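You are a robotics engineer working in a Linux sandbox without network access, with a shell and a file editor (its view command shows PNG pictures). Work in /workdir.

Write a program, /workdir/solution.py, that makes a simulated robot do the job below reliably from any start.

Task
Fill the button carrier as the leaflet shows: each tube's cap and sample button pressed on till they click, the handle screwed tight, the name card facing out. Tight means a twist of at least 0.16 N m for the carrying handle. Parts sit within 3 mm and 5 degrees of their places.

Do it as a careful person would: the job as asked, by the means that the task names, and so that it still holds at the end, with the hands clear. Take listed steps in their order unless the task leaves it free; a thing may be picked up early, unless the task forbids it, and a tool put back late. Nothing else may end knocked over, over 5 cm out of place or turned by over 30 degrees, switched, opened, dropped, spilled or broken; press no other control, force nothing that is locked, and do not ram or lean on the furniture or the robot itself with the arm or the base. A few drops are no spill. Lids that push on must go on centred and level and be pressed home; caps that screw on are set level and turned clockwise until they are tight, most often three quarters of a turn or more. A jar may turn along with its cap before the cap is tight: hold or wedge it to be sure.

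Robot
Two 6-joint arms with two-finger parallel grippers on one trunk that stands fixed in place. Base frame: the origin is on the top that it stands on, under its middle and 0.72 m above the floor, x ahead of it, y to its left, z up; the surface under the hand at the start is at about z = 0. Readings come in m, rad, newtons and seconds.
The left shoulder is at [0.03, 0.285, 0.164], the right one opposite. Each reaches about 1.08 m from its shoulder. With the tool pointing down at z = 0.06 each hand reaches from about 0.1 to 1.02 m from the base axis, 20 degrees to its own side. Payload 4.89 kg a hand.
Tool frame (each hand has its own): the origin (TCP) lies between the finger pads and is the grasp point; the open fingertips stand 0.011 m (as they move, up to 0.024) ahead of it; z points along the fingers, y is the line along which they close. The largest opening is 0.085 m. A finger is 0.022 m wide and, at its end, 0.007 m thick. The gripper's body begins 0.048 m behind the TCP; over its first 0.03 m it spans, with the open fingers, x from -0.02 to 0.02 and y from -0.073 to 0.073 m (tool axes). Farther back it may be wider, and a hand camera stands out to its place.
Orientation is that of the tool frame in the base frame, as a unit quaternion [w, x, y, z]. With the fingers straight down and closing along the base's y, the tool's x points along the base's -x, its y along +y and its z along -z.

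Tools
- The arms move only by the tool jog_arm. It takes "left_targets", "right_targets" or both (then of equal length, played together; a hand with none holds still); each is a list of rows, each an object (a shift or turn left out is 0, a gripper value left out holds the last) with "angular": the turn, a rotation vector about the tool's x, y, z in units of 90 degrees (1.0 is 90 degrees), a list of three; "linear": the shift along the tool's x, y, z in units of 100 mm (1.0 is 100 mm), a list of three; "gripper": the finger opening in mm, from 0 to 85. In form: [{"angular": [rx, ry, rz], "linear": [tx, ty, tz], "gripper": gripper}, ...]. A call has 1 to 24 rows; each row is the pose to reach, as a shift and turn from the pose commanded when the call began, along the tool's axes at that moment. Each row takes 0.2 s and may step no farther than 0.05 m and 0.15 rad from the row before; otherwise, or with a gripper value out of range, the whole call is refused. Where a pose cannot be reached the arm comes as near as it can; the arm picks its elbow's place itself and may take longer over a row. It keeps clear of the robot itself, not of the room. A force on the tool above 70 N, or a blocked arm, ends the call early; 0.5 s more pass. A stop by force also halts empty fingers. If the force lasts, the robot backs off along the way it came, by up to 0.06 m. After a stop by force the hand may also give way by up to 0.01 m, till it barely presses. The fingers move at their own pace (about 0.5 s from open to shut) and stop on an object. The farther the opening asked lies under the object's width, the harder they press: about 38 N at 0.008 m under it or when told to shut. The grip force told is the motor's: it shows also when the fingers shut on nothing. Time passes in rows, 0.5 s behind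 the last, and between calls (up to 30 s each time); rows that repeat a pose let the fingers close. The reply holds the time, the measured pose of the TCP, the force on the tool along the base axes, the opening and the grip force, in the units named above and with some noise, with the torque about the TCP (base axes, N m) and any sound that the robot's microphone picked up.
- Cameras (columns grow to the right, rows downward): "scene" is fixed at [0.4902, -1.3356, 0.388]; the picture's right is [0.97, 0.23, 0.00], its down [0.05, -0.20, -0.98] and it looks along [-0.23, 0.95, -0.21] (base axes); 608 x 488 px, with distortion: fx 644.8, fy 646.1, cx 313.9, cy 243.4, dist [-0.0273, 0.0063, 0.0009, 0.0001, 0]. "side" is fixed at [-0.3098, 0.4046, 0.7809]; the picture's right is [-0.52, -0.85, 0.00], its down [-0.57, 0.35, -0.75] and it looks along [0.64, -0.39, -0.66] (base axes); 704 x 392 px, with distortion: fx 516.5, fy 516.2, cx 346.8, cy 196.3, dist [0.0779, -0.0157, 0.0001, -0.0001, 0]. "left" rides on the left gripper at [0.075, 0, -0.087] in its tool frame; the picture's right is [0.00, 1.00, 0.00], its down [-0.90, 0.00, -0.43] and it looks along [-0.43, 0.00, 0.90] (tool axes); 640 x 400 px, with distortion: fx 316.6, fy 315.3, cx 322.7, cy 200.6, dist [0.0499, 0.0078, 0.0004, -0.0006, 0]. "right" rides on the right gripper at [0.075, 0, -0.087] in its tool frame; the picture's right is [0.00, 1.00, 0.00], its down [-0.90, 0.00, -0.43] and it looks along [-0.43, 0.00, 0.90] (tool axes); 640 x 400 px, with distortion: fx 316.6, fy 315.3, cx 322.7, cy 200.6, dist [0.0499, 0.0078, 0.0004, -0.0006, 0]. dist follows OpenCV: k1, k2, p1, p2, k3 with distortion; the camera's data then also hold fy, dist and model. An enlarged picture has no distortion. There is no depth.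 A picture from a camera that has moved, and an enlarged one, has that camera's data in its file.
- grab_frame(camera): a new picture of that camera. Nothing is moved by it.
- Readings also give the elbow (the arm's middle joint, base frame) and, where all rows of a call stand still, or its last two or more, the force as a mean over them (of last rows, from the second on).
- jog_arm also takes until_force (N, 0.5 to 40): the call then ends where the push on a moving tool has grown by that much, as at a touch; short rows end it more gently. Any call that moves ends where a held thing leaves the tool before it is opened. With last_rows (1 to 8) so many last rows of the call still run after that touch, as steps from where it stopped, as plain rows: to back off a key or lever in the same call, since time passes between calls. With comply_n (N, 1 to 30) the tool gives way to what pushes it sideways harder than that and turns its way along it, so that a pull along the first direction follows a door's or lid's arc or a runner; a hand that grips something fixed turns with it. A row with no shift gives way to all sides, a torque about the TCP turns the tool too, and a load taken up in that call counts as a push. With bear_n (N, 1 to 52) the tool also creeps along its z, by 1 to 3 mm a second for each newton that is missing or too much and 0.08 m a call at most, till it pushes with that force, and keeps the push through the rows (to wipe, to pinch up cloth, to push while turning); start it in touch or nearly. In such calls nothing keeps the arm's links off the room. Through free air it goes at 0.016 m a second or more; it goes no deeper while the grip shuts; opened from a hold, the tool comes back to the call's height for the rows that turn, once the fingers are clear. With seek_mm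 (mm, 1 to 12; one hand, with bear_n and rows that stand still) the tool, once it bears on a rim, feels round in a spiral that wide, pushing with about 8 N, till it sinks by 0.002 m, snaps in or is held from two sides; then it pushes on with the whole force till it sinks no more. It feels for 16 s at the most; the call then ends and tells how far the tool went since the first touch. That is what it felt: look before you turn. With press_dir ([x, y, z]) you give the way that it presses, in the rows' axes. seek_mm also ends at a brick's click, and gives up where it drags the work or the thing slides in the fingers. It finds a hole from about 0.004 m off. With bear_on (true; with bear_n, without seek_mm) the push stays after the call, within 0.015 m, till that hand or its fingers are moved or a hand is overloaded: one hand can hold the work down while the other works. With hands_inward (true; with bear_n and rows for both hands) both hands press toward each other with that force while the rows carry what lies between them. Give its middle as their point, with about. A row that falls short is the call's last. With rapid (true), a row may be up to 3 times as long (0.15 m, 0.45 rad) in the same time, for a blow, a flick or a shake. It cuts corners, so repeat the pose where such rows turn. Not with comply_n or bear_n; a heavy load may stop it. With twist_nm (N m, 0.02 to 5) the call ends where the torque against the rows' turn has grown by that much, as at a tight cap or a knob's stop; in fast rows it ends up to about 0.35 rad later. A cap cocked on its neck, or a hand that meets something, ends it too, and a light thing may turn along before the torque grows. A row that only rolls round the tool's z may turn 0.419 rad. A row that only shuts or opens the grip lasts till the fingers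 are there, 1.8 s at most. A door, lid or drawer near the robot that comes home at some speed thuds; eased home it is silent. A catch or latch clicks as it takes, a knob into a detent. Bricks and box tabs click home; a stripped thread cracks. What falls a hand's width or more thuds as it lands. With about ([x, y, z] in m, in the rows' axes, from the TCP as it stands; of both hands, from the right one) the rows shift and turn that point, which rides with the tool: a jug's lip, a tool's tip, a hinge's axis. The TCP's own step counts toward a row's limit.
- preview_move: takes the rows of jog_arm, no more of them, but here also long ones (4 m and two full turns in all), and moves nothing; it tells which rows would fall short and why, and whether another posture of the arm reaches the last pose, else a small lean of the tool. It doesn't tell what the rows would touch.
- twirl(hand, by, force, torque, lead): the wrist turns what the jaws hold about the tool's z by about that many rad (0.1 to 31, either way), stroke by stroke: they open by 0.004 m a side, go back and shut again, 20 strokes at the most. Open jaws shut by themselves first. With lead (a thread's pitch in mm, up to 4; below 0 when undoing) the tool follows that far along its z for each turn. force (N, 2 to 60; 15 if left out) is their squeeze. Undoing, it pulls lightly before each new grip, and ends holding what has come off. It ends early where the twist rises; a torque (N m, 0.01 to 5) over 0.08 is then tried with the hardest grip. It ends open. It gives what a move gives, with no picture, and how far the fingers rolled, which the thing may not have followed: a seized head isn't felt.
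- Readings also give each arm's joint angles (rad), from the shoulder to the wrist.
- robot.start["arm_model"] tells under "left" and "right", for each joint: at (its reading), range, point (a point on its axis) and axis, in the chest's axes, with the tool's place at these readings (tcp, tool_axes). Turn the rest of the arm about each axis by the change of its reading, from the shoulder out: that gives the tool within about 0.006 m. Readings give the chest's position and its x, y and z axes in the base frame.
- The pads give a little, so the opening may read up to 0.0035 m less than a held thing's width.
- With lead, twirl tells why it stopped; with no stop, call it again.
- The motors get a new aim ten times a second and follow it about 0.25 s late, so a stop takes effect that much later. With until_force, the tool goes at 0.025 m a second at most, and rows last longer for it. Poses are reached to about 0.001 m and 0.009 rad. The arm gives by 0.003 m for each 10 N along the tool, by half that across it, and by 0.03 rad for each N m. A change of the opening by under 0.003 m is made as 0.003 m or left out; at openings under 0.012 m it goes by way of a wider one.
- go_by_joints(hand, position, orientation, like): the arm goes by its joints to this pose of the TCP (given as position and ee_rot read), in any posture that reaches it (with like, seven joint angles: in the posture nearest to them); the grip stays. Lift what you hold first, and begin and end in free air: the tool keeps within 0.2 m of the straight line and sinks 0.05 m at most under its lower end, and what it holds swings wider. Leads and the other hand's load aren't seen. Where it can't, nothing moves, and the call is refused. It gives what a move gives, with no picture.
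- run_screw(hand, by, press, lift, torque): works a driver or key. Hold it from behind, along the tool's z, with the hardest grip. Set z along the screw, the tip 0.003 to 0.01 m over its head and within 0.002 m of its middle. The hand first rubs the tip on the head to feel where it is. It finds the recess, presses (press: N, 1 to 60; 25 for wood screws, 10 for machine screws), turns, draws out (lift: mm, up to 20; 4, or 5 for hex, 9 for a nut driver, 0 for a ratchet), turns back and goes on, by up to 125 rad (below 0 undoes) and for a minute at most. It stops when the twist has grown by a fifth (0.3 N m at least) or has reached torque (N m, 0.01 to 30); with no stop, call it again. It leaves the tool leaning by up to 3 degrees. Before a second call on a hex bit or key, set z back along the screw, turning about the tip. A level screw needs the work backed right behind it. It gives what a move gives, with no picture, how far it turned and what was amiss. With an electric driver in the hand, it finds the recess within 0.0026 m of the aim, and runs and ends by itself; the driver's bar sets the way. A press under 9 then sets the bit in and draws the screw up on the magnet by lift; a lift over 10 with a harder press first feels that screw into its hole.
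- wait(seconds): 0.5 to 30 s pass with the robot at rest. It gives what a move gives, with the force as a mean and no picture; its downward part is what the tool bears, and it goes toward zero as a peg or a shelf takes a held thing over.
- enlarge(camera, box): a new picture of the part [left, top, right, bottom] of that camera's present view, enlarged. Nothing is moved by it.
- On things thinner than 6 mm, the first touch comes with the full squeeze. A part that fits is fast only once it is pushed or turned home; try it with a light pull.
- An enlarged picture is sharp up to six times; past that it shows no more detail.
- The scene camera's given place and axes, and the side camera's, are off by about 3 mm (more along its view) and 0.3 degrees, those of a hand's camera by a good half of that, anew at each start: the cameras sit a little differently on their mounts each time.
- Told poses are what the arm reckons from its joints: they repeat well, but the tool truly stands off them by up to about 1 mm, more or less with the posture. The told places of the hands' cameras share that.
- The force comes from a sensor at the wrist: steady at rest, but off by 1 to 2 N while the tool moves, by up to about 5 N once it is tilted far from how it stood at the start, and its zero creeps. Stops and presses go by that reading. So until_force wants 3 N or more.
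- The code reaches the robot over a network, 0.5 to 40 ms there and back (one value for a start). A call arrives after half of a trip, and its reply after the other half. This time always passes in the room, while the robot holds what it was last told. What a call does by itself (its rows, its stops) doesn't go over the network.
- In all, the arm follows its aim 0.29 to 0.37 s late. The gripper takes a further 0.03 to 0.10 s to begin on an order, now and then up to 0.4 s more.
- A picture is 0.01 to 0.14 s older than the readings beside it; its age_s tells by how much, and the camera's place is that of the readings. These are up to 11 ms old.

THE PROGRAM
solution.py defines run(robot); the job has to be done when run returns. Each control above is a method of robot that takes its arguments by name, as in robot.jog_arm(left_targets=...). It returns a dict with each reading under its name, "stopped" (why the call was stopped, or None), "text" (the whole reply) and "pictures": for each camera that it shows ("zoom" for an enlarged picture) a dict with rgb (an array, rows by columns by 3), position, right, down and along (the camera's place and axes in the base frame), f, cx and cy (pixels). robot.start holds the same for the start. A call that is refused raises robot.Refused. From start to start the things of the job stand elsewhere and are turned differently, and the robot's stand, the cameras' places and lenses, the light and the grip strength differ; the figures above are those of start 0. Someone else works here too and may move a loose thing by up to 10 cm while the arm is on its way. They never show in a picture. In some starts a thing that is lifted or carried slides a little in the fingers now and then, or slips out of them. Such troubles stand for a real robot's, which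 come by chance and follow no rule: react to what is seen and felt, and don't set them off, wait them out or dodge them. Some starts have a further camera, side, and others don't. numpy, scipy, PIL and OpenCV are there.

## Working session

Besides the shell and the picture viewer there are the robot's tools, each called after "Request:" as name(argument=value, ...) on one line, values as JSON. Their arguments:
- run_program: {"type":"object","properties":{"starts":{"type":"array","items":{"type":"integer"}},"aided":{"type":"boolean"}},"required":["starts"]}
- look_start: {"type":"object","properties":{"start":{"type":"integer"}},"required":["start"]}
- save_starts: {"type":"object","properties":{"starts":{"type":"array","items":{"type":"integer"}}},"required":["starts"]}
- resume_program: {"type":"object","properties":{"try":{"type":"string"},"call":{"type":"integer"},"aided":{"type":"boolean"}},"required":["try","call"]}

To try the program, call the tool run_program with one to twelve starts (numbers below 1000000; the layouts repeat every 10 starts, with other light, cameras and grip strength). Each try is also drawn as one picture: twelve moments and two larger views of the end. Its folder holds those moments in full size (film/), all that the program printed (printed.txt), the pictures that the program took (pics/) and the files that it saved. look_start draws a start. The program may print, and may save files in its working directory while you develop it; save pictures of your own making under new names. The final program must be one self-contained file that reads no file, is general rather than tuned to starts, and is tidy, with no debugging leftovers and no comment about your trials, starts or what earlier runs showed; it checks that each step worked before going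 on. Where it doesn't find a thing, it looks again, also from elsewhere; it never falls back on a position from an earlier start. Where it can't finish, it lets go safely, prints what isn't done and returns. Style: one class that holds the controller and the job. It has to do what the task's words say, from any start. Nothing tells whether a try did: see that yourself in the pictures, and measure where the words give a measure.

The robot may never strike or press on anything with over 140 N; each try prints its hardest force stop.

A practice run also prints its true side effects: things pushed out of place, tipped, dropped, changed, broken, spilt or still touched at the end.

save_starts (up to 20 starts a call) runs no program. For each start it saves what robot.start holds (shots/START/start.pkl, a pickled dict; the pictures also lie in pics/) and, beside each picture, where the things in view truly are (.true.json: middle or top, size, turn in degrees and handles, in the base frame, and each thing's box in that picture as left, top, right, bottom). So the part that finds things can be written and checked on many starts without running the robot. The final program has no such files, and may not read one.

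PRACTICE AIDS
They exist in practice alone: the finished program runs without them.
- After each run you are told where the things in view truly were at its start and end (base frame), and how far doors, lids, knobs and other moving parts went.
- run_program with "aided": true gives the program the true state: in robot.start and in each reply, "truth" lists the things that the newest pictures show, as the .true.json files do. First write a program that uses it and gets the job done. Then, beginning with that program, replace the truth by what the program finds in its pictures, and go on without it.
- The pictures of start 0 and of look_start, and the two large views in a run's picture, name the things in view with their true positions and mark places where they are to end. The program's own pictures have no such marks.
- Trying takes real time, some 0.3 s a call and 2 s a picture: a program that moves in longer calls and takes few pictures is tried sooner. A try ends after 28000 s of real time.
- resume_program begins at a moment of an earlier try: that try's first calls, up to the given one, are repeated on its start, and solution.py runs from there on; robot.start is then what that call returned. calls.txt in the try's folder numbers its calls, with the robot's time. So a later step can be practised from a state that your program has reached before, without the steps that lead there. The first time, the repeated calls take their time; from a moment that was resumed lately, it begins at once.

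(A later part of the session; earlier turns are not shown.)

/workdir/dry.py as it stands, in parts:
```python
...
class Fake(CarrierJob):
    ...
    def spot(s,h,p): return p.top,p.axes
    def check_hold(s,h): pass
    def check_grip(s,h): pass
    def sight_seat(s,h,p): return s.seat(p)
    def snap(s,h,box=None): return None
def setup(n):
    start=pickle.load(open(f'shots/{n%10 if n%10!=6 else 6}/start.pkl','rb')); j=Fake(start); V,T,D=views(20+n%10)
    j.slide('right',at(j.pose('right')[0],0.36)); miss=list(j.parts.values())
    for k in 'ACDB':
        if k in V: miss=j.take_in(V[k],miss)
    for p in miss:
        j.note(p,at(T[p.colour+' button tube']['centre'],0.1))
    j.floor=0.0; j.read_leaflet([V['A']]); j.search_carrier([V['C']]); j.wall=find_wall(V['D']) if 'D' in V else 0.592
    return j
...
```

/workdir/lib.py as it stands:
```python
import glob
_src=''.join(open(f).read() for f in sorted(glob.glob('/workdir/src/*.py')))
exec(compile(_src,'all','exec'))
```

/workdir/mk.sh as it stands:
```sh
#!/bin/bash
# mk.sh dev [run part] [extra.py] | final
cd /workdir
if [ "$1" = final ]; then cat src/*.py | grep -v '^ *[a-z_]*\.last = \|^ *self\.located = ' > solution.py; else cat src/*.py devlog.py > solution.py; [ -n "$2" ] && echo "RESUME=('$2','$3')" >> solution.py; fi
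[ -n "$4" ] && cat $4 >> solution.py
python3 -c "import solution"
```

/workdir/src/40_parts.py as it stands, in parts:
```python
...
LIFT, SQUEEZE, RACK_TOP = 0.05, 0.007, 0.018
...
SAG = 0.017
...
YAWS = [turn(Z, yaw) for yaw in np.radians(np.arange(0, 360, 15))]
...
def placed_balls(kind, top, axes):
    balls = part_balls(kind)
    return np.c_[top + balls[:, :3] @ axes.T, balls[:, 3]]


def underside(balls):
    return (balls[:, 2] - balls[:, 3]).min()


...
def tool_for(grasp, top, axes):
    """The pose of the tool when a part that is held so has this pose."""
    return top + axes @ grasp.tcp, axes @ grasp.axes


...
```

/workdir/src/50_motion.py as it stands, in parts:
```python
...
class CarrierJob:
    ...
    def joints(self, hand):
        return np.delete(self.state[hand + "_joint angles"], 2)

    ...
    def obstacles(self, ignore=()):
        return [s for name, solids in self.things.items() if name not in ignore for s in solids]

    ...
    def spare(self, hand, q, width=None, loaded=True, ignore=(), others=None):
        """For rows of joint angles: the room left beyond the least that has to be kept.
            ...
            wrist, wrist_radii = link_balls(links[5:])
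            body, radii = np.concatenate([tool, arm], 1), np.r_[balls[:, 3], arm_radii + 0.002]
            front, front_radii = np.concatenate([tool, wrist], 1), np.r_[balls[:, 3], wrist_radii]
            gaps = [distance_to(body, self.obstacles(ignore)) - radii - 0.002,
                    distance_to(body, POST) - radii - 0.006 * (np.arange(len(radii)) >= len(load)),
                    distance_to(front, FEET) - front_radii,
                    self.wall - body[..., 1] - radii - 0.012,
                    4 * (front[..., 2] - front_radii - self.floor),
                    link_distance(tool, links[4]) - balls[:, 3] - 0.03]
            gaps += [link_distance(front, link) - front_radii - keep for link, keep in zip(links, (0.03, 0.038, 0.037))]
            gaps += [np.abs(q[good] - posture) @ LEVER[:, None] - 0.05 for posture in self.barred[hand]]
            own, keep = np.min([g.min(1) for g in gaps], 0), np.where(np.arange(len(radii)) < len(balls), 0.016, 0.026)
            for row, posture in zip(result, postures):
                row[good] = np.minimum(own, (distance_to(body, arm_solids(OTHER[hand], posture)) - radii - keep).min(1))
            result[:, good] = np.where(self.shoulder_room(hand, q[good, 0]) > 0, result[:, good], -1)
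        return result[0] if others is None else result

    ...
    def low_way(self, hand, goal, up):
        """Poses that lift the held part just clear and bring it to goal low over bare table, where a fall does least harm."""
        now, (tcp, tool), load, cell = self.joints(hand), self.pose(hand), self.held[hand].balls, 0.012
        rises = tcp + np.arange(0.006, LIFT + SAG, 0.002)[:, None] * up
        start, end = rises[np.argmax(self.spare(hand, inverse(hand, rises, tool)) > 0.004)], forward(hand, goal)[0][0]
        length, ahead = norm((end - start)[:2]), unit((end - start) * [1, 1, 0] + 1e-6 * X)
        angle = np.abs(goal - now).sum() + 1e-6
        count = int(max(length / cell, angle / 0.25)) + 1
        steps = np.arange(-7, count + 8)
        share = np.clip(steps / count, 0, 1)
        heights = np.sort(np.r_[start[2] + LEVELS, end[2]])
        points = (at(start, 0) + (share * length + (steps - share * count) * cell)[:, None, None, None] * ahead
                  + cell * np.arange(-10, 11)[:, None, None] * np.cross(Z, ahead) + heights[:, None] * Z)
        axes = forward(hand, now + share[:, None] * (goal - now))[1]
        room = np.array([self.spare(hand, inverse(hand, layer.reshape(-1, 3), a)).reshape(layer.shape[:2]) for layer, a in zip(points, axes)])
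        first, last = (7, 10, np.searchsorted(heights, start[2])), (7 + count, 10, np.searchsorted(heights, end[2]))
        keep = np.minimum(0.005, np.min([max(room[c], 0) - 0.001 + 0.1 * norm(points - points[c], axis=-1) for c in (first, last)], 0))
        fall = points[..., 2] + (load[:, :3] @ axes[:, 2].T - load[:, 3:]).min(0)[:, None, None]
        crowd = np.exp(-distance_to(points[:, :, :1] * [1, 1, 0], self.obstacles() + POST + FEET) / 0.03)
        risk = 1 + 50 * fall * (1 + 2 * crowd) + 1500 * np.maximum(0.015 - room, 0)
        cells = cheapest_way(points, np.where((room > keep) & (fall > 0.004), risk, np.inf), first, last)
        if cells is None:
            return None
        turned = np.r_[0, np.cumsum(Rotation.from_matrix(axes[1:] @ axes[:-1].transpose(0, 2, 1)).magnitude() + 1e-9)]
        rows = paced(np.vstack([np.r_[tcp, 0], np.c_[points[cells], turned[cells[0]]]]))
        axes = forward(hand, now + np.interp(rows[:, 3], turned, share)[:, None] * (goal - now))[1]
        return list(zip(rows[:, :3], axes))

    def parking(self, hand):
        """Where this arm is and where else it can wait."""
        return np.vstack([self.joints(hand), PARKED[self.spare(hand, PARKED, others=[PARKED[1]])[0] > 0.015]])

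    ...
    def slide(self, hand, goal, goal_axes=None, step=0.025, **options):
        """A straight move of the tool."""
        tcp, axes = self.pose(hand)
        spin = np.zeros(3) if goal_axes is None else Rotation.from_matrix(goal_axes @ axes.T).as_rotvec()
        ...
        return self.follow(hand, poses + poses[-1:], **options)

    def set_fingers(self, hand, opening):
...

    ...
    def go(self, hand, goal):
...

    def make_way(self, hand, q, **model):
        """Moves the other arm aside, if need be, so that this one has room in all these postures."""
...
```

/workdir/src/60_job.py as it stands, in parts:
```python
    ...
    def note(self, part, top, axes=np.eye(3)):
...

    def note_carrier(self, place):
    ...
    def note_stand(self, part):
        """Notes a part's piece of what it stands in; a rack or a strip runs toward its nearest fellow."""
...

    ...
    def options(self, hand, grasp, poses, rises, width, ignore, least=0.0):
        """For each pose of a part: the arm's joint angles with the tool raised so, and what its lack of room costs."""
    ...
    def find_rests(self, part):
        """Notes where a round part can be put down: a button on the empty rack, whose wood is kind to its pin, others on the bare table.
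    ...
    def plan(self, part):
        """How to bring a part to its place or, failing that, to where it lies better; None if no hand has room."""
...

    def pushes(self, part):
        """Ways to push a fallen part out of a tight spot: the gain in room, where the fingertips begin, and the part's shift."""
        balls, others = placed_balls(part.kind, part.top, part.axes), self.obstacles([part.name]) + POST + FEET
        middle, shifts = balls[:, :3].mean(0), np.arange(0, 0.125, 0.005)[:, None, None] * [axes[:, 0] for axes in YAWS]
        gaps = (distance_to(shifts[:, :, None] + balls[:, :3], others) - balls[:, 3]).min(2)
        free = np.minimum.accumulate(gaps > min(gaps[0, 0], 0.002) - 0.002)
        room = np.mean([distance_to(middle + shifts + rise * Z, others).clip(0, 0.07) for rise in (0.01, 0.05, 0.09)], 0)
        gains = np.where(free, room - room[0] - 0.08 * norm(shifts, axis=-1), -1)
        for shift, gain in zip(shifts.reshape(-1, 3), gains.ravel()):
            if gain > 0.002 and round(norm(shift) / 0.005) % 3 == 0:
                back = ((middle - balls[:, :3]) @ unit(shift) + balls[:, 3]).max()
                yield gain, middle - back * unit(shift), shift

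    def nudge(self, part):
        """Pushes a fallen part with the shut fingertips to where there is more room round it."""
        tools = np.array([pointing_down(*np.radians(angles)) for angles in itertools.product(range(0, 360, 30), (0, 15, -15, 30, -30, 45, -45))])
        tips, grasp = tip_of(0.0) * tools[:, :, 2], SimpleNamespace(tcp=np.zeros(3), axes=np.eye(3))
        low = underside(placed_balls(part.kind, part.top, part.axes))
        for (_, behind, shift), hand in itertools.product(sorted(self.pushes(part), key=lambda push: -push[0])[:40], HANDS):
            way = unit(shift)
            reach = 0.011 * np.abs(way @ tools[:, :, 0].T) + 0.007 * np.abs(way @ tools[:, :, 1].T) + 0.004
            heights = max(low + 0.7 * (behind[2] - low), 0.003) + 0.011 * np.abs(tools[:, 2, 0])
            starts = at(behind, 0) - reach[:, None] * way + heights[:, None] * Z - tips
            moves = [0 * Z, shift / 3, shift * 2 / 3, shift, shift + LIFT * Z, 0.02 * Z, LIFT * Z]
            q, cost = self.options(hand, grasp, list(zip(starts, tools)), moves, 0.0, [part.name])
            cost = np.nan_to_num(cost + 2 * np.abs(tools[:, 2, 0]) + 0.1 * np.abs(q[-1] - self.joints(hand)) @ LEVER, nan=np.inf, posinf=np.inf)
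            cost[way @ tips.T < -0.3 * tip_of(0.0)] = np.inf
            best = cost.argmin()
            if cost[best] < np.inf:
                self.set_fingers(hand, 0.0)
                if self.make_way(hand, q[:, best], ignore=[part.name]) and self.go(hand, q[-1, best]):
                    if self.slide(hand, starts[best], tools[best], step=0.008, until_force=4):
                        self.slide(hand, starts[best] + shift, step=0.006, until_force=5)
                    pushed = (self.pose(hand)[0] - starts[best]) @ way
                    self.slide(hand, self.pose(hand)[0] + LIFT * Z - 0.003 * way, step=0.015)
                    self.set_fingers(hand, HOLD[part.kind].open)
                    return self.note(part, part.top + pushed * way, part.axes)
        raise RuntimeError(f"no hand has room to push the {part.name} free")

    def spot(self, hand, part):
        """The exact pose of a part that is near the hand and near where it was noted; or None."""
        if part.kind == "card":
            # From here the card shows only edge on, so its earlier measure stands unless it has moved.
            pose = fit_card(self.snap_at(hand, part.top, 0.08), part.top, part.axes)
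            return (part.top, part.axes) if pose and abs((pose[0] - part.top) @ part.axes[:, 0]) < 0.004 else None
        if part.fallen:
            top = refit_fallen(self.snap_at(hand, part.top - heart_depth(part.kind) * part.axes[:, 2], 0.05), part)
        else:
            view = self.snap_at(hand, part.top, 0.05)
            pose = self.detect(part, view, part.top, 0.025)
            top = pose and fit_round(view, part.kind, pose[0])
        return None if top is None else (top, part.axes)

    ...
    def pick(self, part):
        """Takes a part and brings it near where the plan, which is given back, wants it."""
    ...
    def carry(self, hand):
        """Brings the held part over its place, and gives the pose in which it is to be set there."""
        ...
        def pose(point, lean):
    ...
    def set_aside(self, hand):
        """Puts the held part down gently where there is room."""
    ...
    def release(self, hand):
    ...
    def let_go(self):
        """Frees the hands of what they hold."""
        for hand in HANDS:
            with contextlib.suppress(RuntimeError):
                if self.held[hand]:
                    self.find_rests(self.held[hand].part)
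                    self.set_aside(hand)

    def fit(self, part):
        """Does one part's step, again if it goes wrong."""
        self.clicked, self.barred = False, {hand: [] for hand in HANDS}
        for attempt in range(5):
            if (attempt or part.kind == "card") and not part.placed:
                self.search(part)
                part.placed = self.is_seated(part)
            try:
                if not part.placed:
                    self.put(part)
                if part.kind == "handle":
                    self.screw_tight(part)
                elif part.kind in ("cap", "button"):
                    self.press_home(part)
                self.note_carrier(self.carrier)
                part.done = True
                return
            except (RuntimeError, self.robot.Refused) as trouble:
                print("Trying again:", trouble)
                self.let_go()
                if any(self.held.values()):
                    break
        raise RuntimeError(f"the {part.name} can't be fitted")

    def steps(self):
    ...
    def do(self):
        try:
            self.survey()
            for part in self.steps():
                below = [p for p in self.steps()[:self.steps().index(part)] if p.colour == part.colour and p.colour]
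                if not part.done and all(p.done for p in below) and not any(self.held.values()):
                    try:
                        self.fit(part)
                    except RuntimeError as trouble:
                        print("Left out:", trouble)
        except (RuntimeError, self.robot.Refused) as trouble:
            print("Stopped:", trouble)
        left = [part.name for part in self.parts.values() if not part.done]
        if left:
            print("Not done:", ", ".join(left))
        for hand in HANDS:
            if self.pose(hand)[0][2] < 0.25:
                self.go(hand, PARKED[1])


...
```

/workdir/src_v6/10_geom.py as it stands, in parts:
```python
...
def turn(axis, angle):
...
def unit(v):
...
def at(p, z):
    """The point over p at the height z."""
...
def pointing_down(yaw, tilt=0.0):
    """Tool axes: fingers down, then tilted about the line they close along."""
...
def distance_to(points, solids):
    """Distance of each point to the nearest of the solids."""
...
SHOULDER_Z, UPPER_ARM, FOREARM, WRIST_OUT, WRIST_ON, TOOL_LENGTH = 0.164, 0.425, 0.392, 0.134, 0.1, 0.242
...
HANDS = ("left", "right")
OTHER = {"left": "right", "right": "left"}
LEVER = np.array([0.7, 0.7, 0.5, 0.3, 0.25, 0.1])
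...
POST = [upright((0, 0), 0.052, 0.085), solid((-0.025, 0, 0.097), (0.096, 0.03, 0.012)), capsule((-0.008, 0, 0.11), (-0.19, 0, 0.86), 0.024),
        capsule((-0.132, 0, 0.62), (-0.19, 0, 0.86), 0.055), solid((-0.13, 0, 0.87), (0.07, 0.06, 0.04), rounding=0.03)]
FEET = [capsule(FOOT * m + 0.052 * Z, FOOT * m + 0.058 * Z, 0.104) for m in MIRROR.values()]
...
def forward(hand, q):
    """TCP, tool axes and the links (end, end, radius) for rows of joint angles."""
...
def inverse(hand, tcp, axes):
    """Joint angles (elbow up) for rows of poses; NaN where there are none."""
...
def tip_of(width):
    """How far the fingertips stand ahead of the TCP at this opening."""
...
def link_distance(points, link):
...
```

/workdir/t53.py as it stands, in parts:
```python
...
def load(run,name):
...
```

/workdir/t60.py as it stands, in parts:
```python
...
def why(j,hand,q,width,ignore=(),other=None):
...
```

```bash
cd /workdir; sed -i 's/def check_hold(s,h): pass/def check_hold(s,h): return True/' dry.py; cat > t72.py <<'EOF'
from t53 import *
import copy
def fresh(run,name):
    j=load(run,name)
    for p in j.parts.values(): p.rests=[]
    j.note_carrier(j.carrier); return j
if __name__=='__main__':
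  kind=sys.argv[1]
  for top,yaw in [((0.1057,-0.01),y) for y in (0,50,90,130)]+[((0.09,0.05),90),((0.08,-0.07),0)]:
    j=fresh('042_start62','orange_cap' if kind=='cap' else 'orange_button'); p=j.parts[kind,'orange']; p.fallen=True
    ax=turn(Z,np.radians(yaw))@turn(Y,np.pi/2 if kind=='cap' else np.pi*(yaw%20>0)+np.radians(32)*(yaw%20==0)); t=at(top,0)+(0.009*ax[:,2]); t[2]-=underside(placed_balls(kind,t,ax)); j.note(p,t,ax)
    for k in range(3):
        t0=time.time(); pl=j.plan(p); print(top,yaw,p.top*1e3,'plan',pl and (pl.hand,pl.direct,round(pl.cost,1)),'%.1fs'%(time.time()-t0),flush=True)
        if pl: break
        t0=time.time()
        try: j.nudge(p); print('   nudged','%.1fs'%(time.time()-t0))
        except RuntimeError as e: print('  ',e,'%.1fs'%(time.time()-t0)); break
EOF
timeout 500 python3 t72.py cap
```

```text
(0.1057, -0.01) 0 [114.7 -10.   18.5] plan None 5.3s
   no hand has room to push the orange cap free 11.1s
(0.1057, -0.01) 50 [111.49  -3.11  18.5 ] plan None 5.6s
   no hand has room to push the orange cap free 13.4s
(0.1057, -0.01) 90 [105.7  -1.   18.5] plan None 5.0s
   no hand has room to push the orange cap free 13.6s
(0.1057, -0.01) 130 [99.91 -3.11 18.5 ] plan None 5.5s
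   no hand has room to push the orange cap free 13.2s
(0.09, 0.05) 90 [90.  59.  18.5] plan ('right', False, np.float64(3.8)) 5.4s
(0.08, -0.07) 0 [ 89.  -70.   18.5] plan None 5.8s
   nudged 1.2s
(0.08, -0.07) 0 [  77.35 -113.47   18.5 ] plan ('left', False, np.float64(2.9)) 7.5s
```

```bash
cd /workdir; cat > t73.py <<'EOF'
from t72 import *
from t60 import why
j=fresh('042_start62','orange_cap'); p=j.parts['cap','orange']; p.fallen=True
print(j.carrier, [(q.name,q.top*1e3) for q in j.parts.values() if q.placed])
ax=turn(Z,np.radians(90))@turn(Y,np.pi/2); j.note(p,np.array([0.1057,-0.001,0.0185]),ax)
P=sorted(j.pushes(p),key=lambda x:-x[0]); print(len(P)); 
for g,b,s in P[:40:3]: print(g*1e3,b*1e3,s*1e3)
for hand in HANDS:
  for yaw in (0,30,60,90,120,150,180,210,270,330):
    for tilt in (0,15,-15,30,-30):
        tool=pointing_down(*np.radians([yaw,tilt]))
        qs=inverse(hand,np.array([[0.105,y,0.014] for y in (0.015,-0.01,-0.04)])-tip_of(0)*tool[:,2],tool)
        r=j.spare(hand,qs,0.0,False,[p.name],j.parking(OTHER[hand])).min(1).max()
        if r>-0.016: print(hand,yaw,tilt,'%.0f'%(r*1e3),why(j,hand,qs,0.0,[p.name]))
EOF
timeout 500 python3 t73.py
```

```text
[ 0. -0. -0.] [('pink tube', array([251.,  43., 103.])), ('purple tube', array([166., -24., 103.])), ('blue tube', array([167.,  44., 103.])), ('teal tube', array([249., -93., 103.])), ('yellow tube', array([250., -25., 103.])), ('orange tube', array([165., -92., 103.])), ('pink cap', array([251.,  43., 110.])), ('purple cap', array([166., -24., 110.])), ('blue cap', array([167.,  44., 110.])), ('teal cap', array([249., -93., 110.])), ('yellow cap', array([250., -25., 110.]))]
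26
31.311640684402022 [114.   3.  18.] [ -60. -104.    0.]
26.47228634750897 [114.   3.  18.] [-53. -91.   0.]
18.40031732262566 [106. -20.  18.] [  0. 120.   0.]
12.477340107223194 [106. -20.  18.] [  0. 105.   0.]
7.4561530988281 [109. -23.  18.] [-23.  87.   0.]
6.460607868843076 [106.  -1.  18.] [  -0. -120.    0.]
4.088794591404969 [106.  -1.  18.] [ -0. -90.   0.]
3.652845662127274 [114.   3.  18.] [-30. -52.   0.]
2.474604994173411 [106.  -1.  18.] [ -0. -60.   0.]
left 0 0 -16 post2T:-16 post1T:-0 purple cap:1
left 0 15 -15 purple cap:-15 blue cap:-8 purple tube:-8
left 30 0 -13 post1T:-13 holder:-1 purple cap:-0
left 30 15 -15 blue cap:-15 purple cap:-15 purple tube:-10
left 60 0 -14 post1T:-14 purple tube:-10 purple cap:-10
left 60 15 -14 post1T:-14 purple cap:-12 blue cap:-11
left 90 0 -14 post1T:-14 purple tube:-10 purple cap:-10
left 90 15 -14 post1T:-14 blue tube:-10 purple tube:-10
left 90 -15 -14 post1T:-14 purple tube:-10 purple cap:-10
left 90 -30 -14 post1T:-14 purple tube:-10 orange tube:-10
left 150 0 -13 post1T:-13 holder:-1 blue cap:1
left 150 -15 -12 purple cap:-12 blue tube:-10 blue cap:-10
left 180 0 -3 post1T:-3 holder:1 purple cap:4
left 180 -15 -8 purple cap:-8 yellow cap:-7 blue cap:-7
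left 210 0 -13 post1T:-13 holder:-1 purple cap:-0
left 210 -15 -12 purple cap:-12 purple tube:-10 blue cap:-8
left 270 0 -14 post1T:-14 purple tube:-10 purple cap:-10
left 270 15 -14 post1T:-14 purple tube:-10 purple cap:-10
left 270 -15 -14 post1T:-14 blue tube:-10 purple tube:-10
left 270 30 -14 post1T:-14 purple tube:-10 orange tube:-10
left 330 0 -13 post1T:-13 post2T:-6 holder:-1
left 330 15 -15 purple cap:-15 blue tube:-10 blue cap:-10
right 0 0 -16 post2T:-16 post1T:-0 purple cap:1
right 0 15 -15 purple cap:-15 blue cap:-8 purple tube:-8
right 30 0 -13 post1T:-13 holder:-1 purple cap:-0
right 30 15 -15 blue cap:-15 purple cap:-15 purple tube:-10
right 60 0 -14 post1T:-14 purple tube:-10 purple cap:-10
right 60 15 -14 post1T:-14 purple cap:-12 blue cap:-11
right 90 0 -14 post1T:-14 purple tube:-10 purple cap:-10
right 90 15 -14 post1T:-14 blue tube:-10 purple tube:-10
right 90 -15 -14 post1T:-14 purple tube:-10 purple cap:-10
right 120 0 -14 post1T:-14 blue tube:-10 purple tube:-10
right 120 -15 -16 orange tube:-16 post1T:-14 purple cap:-12
right 150 0 -13 post1T:-13 holder:-1 blue cap:1
right 150 -15 -12 purple cap:-12 blue tube:-10 blue cap:-10
right 180 0 -3 post1T:-3 holder:1 purple cap:4
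right 180 -15 -8 purple cap:-8 yellow cap:-7 blue cap:-7
right 210 0 -13 post1T:-13 holder:-1 purple cap:-0
right 210 -15 -12 purple cap:-12 purple tube:-10 blue cap:-8
right 270 0 -14 post1T:-14 purple tube:-10 purple cap:-10
right 270 15 -14 post1T:-14 purple tube:-10 purple cap:-10
right 270 -15 -14 post1T:-14 blue tube:-10 purple tube:-10
right 330 0 -13 post1T:-13 post2T:-6 holder:-1
right 330 15 -15 purple cap:-15 blue tube:-10 blue cap:-10
```

```bash
cd /workdir; python3 - <<'EOF'
J='src/60_job.py'
s=open(J).read()
a=s.index('    def pushes('); b=s.index('    def spot(')
s=s[:a]+'''    def pushes(self, part):
        """Ways to push a fallen part out of a tight spot, the most useful first: the point behind it, and its shift."""
        balls, others = placed_balls(part.kind, part.top, part.axes), self.obstacles([part.name]) + POST + FEET
        middle, shifts = balls[:, :3].mean(0), np.linspace(0, 0.12, 25)[:, None, None] * [axes[:, 0] for axes in YAWS]
        gaps = (distance_to(shifts[:, :, None] + balls[:, :3], others) - balls[:, 3]).min(2)
        free = np.minimum.accumulate(gaps > min(gaps[0, 0], 0.002) - 0.003)
        room = np.mean([distance_to(middle + shifts + rise * Z, others).clip(0, 0.07) for rise in (0.01, 0.05, 0.09)], 0)
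        gains = (free * (room - room[0] - 0.05 * norm(shifts, axis=-1)))[4::5].ravel()
        for shift in shifts[4::5].reshape(-1, 3)[np.argsort(-gains)[:min(np.sum(gains > 0), 24)]]:
            yield middle - ((middle - balls[:, :3]) @ unit(shift) + balls[:, 3]).max() * unit(shift), shift

    def nudge(self, part):
        """Pushes a fallen part with the shut fingertips to where there is more room round it."""
        tools = np.array([pointing_down(*np.radians(angles)) for angles in itertools.product(range(0, 360, 30), (0, 4, -4, 15, -15, 35, -35))])
        low, leans = underside(placed_balls(part.kind, part.top, part.axes)), np.abs(tools[:, 2, 0])
        grasp = SimpleNamespace(tcp=-tip_of(0.0) * Z, axes=np.eye(3))
        for (behind, shift), aside, hand in itertools.product(self.pushes(part), (0, 0.005, -0.005), HANDS):
            way = unit(shift)
            reach = np.abs(way @ tools[:, :, :2]) @ [0.011, 0.007] + 0.004
            heights = max(low + 0.8 * (behind[2] - low), 0.003) + 0.011 * leans
            tips = at(behind, 0) + aside * np.cross(Z, way) - reach[:, None] * way + heights[:, None] * Z
            moves = [0 * Z, shift / 3, shift * 2 / 3, shift, shift + LIFT * Z, 0.02 * Z, LIFT * Z]
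            q, cost = self.options(hand, grasp, list(zip(tips, tools)), moves, 0.0, [part.name])
            cost = np.where((cost < np.inf) & (tools[:, :, 2] @ way > -0.3), cost + 2 * leans + 0.1 * np.abs(q[-1] - self.joints(hand)) @ LEVER, np.inf)
            best = cost.argmin()
            if cost[best] < np.inf:
                self.set_fingers(hand, 0.0)
                if self.make_way(hand, q[:, best], ignore=[part.name]) and self.go(hand, q[-1, best]):
                    tcp, axes = tool_for(grasp, tips[best], tools[best])
                    if self.slide(hand, tcp, axes, step=0.008, until_force=4):
                        self.slide(hand, tcp + shift, step=0.006, until_force=5)
                    self.note(part, part.top + way * ((self.pose(hand)[0] - tcp) @ way), part.axes)
                    self.slide(hand, self.pose(hand)[0] + LIFT * Z - 0.003 * way, step=0.015)
                    return
        raise RuntimeError(f"no hand has room to push the {part.name} free")

'''+s[b:]
open(J,'w').write(s)
EOF
./mk.sh dev; (timeout 550 python3 t72.py cap > v/o1.txt 2>&1 &  timeout 550 python3 t72.py button > v/o2.txt 2>&1; wait); cat v/o1.txt v/o2.txt
```

```text
(0.1057, -0.01) 0 [114.7 -10.   18.5] plan None 6.0s
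   nudged 6.8s
(0.1057, -0.01) 0 [114.7 110.   18.5] plan ('left', False, np.float64(3.1)) 7.2s
(0.1057, -0.01) 50 [111.49  -3.11  18.5 ] plan None 5.6s
   nudged 6.7s
(0.1057, -0.01) 50 [111.49 116.89  18.5 ] plan ('right', True, np.float64(2.3)) 2.0s
(0.1057, -0.01) 90 [105.7  -1.   18.5] plan None 5.0s
   nudged 23.7s
(0.1057, -0.01) 90 [105.7 -71.   18.5] plan None 4.8s
   nudged 16.0s
(0.1057, -0.01) 90 [ 105.7 -191.    18.5] plan ('right', True, np.float64(3.2)) 1.5s
(0.1057, -0.01) 130 [99.91 -3.11 18.5 ] plan None 4.7s
   nudged 12.4s
(0.1057, -0.01) 130 [99.91 91.89 18.5 ] plan ('right', False, np.float64(5.0)) 5.1s
(0.09, 0.05) 90 [90.  59.  18.5] plan ('right', False, np.float64(3.8)) 5.1s
(0.08, -0.07) 0 [ 89.  -70.   18.5] plan None 5.6s
   nudged 1.1s
(0.08, -0.07) 0 [  66.5  -108.97   18.5 ] plan ('left', False, np.float64(3.3)) 6.9s
Traceback (most recent call last):
  File "/workdir/t72.py", line 10, in <module>
    j=fresh('042_start62','orange_cap' if kind=='cap' else 'orange_button'); p=j.parts[kind,'orange']; p.fallen=True
  File "/workdir/t72.py", line 4, in fresh
    j=load(run,name)
  File "/workdir/t53.py", line 6, in load
    ck=pickle.load(open(glob.glob(f'runs/{run}*/**/ck_{name}*.pkl',recursive=True)[0],'rb')); vars(j).update(ck)
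                        ~~~~~~~~~~~~~~~~~~~~~~~~~~~~~~~~~~~~~~~~~~~~~~~~~~~~~~~~~~^^^
IndexError: list index out of range
```

```bash
cd /workdir; python3 - <<'EOF'
def sub(path, old, new):
    s=open(path).read(); assert s.count(old)==1,(path,old[:60],s.count(old)); open(path,'w').write(s.replace(old,new))
J='src/60_job.py'
sub(J,'''        """Frees the hands of what they hold."""
        for hand in HANDS:
            with contextlib.suppress(RuntimeError):
                if self.held[hand]:
                    self.find_rests(self.held[hand].part)
                    self.set_aside(hand)
''','''        """Puts down what the hands hold: where there is room or, failing that, on what is under them."""
        for hand in HANDS:
            if self.held[hand]:
                with contextlib.suppress(RuntimeError, self.robot.Refused):
                    self.find_rests(self.held[hand].part)
                    self.set_aside(hand)
            if self.held[hand]:
                self.slide(hand, at(self.pose(hand)[0], 0), step=0.008, until_force=4)
                self.release(hand)
''')
sub(J,'''                self.let_go()
                if any(self.held.values()):
                    break
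''','''                self.let_go()
''')
sub(J,''' and all(p.done for p in below) and not any(self.held.values()):''',''' and all(p.done for p in below):''')
sub('dry.py','''    def snap(s,h,box=None): return None
''','''    def snap(s,h,box=None): return None
    def low_way(s,h,g,up):
        w=super().low_way(h,g,up)
        if w is None: print('  no low way',s.held[h].part.name)
        return w
''')
EOF
./mk.sh dev; sed -i "s/fresh('042_start62',/fresh('042_start62' if kind=='cap' else '042_start61',/" t72.py; (timeout 500 python3 dry.py 2 4 7 > v/o1.txt 2>&1 &  timeout 300 python3 t72.py button > v/o2.txt 2>&1; wait); cat v/o1.txt v/o2.txt
```

```text
  no low way yellow tube
  no low way teal tube
  no low way orange tube
Traceback (most recent call last):
  File "/workdir/dry.py", line 36, in <module>
    h=j.pick(p).hand; top,ax=j.carry(h)
      ~~~~~~^^^
  File "all", line 1672, in pick
  File "all", line 1653, in approach
  File "all", line 1210, in make_way
  File "all", line 1197, in go
  File "all", line 1191, in travel
  File "all", line 1168, in follow
  File "all", line 1168, in <genexpr>
  File "/workdir/dry.py", line 9, in jog
    p,ax=poses[-1]; q=inverse(hand,p,ax)[0]; assert np.isfinite(q).all(),'ik'
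                                                    ~~~~~~~~~~~~~~~~~~^^
AssertionError: ik
(0.1057, -0.01) 0 [110.47 -10.    11.63] plan None 5.0s
   no hand has room to push the orange button free 31.3s
(0.1057, -0.01) 50 [105.7 -10.    0. ] plan None 4.5s
   no hand has room to push the orange button free 35.3s
(0.1057, -0.01) 90 [105.7 -10.    0. ] plan None 4.4s
   no hand has room to push the orange button free 33.5s
(0.1057, -0.01) 130 [105.7 -10.    0. ] plan None 4.0s
   no hand has room to push the orange button free 32.8s
(0.09, 0.05) 90 [90. 50.  0.] plan ('left', False, np.float64(11.6)) 4.5s
(0.08, -0.07) 0 [ 84.77 -70.    11.63] plan ('left', True, np.float64(4.2)) 1.1s
```

```bash
cd /workdir; cat > t74.py <<'EOF'
from t53 import *
from t60 import why
import dry
class F2(dry.Fake):
    def low_way(s,hand,goal,up):
        w=CarrierJob.low_way(s,hand,goal,up)
        tcp,tool=s.pose(hand); rises=tcp+np.arange(0.006,LIFT+SAG,0.006)[:,None]*up
        print(s.held[hand].part.name,hand,w is not None,'rises',s.spare(hand,inverse(hand,rises,tool))*1e3,'end',s.spare(hand,goal)*1e3,why(s,hand,goal,0.029), 'other at',s.joints(OTHER[hand]),flush=True)
        return w
dry.Fake=F2
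j=dry.setup(2)
for p in j.steps()[:7]:
    j.cur=p; h=j.pick(p).hand; top,ax=j.carry(h)
    j.slide(h,*tool_for(j.held[h],top,ax)); j.cur=None; j.release(h); p.placed=True; j.note_carrier(j.carrier)
EOF
sed -i 's/assert np.isfinite(q).all(),.ik./assert np.isfinite(q).all(),("ik",p,ax)/' dry.py; timeout 500 python3 t74.py 2>&1 | tail -20
```

```text
pink tube left True rises [-24. -16. -13.  -7.  -2.   4.  10.  16.  22.  28.  34.] end [6.] card:85 carrier:86 own fore:92 other at [ 0. -0.  2.  2.  2.  0.]
yellow tube left False rises [-24.  -0.  24.  28.  29.  30.  32.  34.  37.  37.  37.] end [6.] pink tube:38 carrier:86 own fore:88 other at [ 0. -0.  2.  2.  2.  0.]
teal tube left False rises [-24.   0.  18.  18.  19.  21.  24.  27.  32.  36.  41.] end [6.] yellow tube:42 own fore:80 carrier:86 other at [ 0. -0.  2.  2.  2.  0.]
blue tube left True rises [-24. -16. -13.  -7.  -2.   4.  10.  16.  22.  28.  34.] end [6.] pink tube:47 post1T:67 yellow tube:78 other at [ 0. -0.  2.  2.  2.  0.]
purple tube right True rises [-24. -16. -13.  -7.  -2.   4.  10.  16.  22.  28.  34.] end [6.] blue tube:38 yellow tube:47 post1T:67 other at [ 2. -0.  1.  1.  2.  0.]
orange tube right False rises [-24.   0.  19.  19.  19.  21.  24.  27.  32.  36.  41.] end [6.] purple tube:38 teal tube:47 yellow tube:78 other at [ 2. -0.  1.  1.  2.  0.]
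pink cap left True rises [21. 24. 26. 27. 28. 28. 28. 28. 28. 28. 29.] end [51.] pink tube:53 yellow tube:67 blue tube:71 other at [ 0. -0.  1.  1.  2. -0.]
```

```bash
cd /workdir; python3 - <<'EOF'
def sub(path, old, new):
    s=open(path).read(); assert s.count(old)==1,(path,old[:60],s.count(old)); open(path,'w').write(s.replace(old,new))
sub('src/50_motion.py','''        start, end = rises[np.argmax(self.spare(hand, inverse(hand, rises, tool)) > 0.004)], forward(hand, goal)[0][0]
''','''        lifted = rises[:, 2] + (load[:, :3] @ tool[2] - load[:, 3]).min() > 0.005
        start, end = rises[np.argmax(lifted & (self.spare(hand, inverse(hand, rises, tool)) > 0.004))], forward(hand, goal)[0][0]
''')
sub('dry.py',"        j.note(p,at(T[p.colour+' button tube']['centre'],0.1))\n","        j.note(p,at(T[p.colour+' button tube']['centre'],0.1)); p.home=p.top,p.axes\n    for p in miss: j.note_stand(p)\n")
EOF
./mk.sh dev; (timeout 500 python3 dry.py 2 7 > v/o1.txt 2>&1 &  timeout 500 python3 dry.py 4 5 > v/o2.txt 2>&1; wait); cat v/o1.txt v/o2.txt
```

```text
Traceback (most recent call last):
  File "/workdir/dry.py", line 37, in <module>
    h=j.pick(p).hand; top,ax=j.carry(h)
      ~~~~~~^^^
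  File "all", line 1673, in pick
  File "all", line 1654, in approach
  File "all", line 1211, in make_way
  File "all", line 1198, in go
  File "all", line 1192, in travel
  File "all", line 1169, in follow
  File "all", line 1169, in <genexpr>
  File "/workdir/dry.py", line 9, in jog
    p,ax=poses[-1]; q=inverse(hand,p,ax)[0]; assert np.isfinite(q).all(),("ik",p,ax)
                                                    ~~~~~~~~~~~~~~~~~~^^
AssertionError: ('ik', array([-0. , -0.3,  0.7]), array([[-0.7, -0.7, -0. ],
       [-0.7,  0.7, -0. ],
       [ 0. ,  0. , -1. ]]))
4: tL0/0.3 tL0/0.2 tL0/0.3 tL0/0.4 tL0/0.5 tL0/0.4 cL0/0.6 cL-12/1.4 cL0/0.3 cL0/0.6 cL0/1.4 cR0/0.5 bR0/0.9 bL0/1.0 bL0/0.6 bL0/1.0 bL0/0.7 bL0/0.8 hL12/0.7 cR-6/1.5 along 37 lean 0 rows 1930 95s
5: tR0/0.4 tR0/0.4 tR0/0.5 tR0/0.6 tR0/0.5 tR0/0.6 cL0/0.7 cL-24/1.8 cL0/0.2 cL-24/2.7 cL-12/1.4 cL0/0.2 bL0/1.0 bL12/1.5 bL0/0.7 bL12/1.7 bL0/0.7 bL0/0.9 hR0/0.7 cR0/1.2 along 34 lean 0 rows 2099 142s
```

```bash
cd /workdir; python3 - <<'EOF'
def sub(path, old, new):
    s=open(path).read(); assert s.count(old)==1,(path,old[:60],s.count(old)); open(path,'w').write(s.replace(old,new))
sub('src/50_motion.py','''                    link_distance(tool, links[4]) - balls[:, 3] - 0.03]
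''','''                    link_distance(tool, links[4]) - balls[:, 3] - 0.03,
                    10 * (norm((links[6][1] - links[0][1])[:, None, :2], axis=-1) - WRIST_OUT - 0.03)]
''')
EOF
./mk.sh dev; (timeout 500 python3 dry.py 2 7 > v/o1.txt 2>&1 &  timeout 500 python3 dry.py 8 0 > v/o2.txt 2>&1; wait); cat v/o1.txt v/o2.txt
```

```text
2: tL0/0.4 tL0/0.3 tL0/0.4 tL0/0.6 tR0/0.6 tR0/0.7 cL0/0.7 cL-24/2.2 cL0/0.3 cL0/0.4 cL-12/1.2 cL0/0.2 bL0/0.7 bL0/0.9 bL0/0.5 bL0/1.0 bL0/0.7 bL0/0.7 hR0/0.8 cR0/1.2 along -34 lean 0 rows 2011 156s
7: tL0/0.3 tL0/0.2 tL0/0.4 tL0/0.4 tL0/0.5 tL0/0.4 cL0/0.5 cL-24/1.8 cL0/0.3 cL0/0.6 cL0/0.6 cR0/0.4 bR0/0.9 bL0/1.1 bL0/0.7 bL0/1.2 bL0/0.7 bL0/0.8 hR0/0.5 cR0/1.3 along -34 lean 0 rows 2009 97s
8: tR0/0.6 tR0/0.4 tR0/0.5 tL0/0.8 tL0/0.8 tL0/0.7 cL0/0.6 cL-24/1.9 cL0/0.3 cL0/0.6 cL0/0.7 cR0/0.5 bR0/1.0 bL0/1.0 bL0/0.7 bL0/1.1 bL0/0.7 bL0/0.8 hR0/0.4 cR0/1.1 along 34 lean 0 rows 2069 101s
0: tR0/0.5 tR0/0.4 tR0/0.5 tR0/0.7 tR0/0.6 tR0/0.6 cL0/0.7 cL-24/2.1 cR0/0.4 cL0/1.1 cL0/0.6 cL0/0.3 bL0/0.8 bL0/1.0 bL0/0.6 bL12/1.5 bL0/0.7 bL0/0.8 hR0/0.5 cR0/1.2 along -34 lean 0 rows 2090 105s
```

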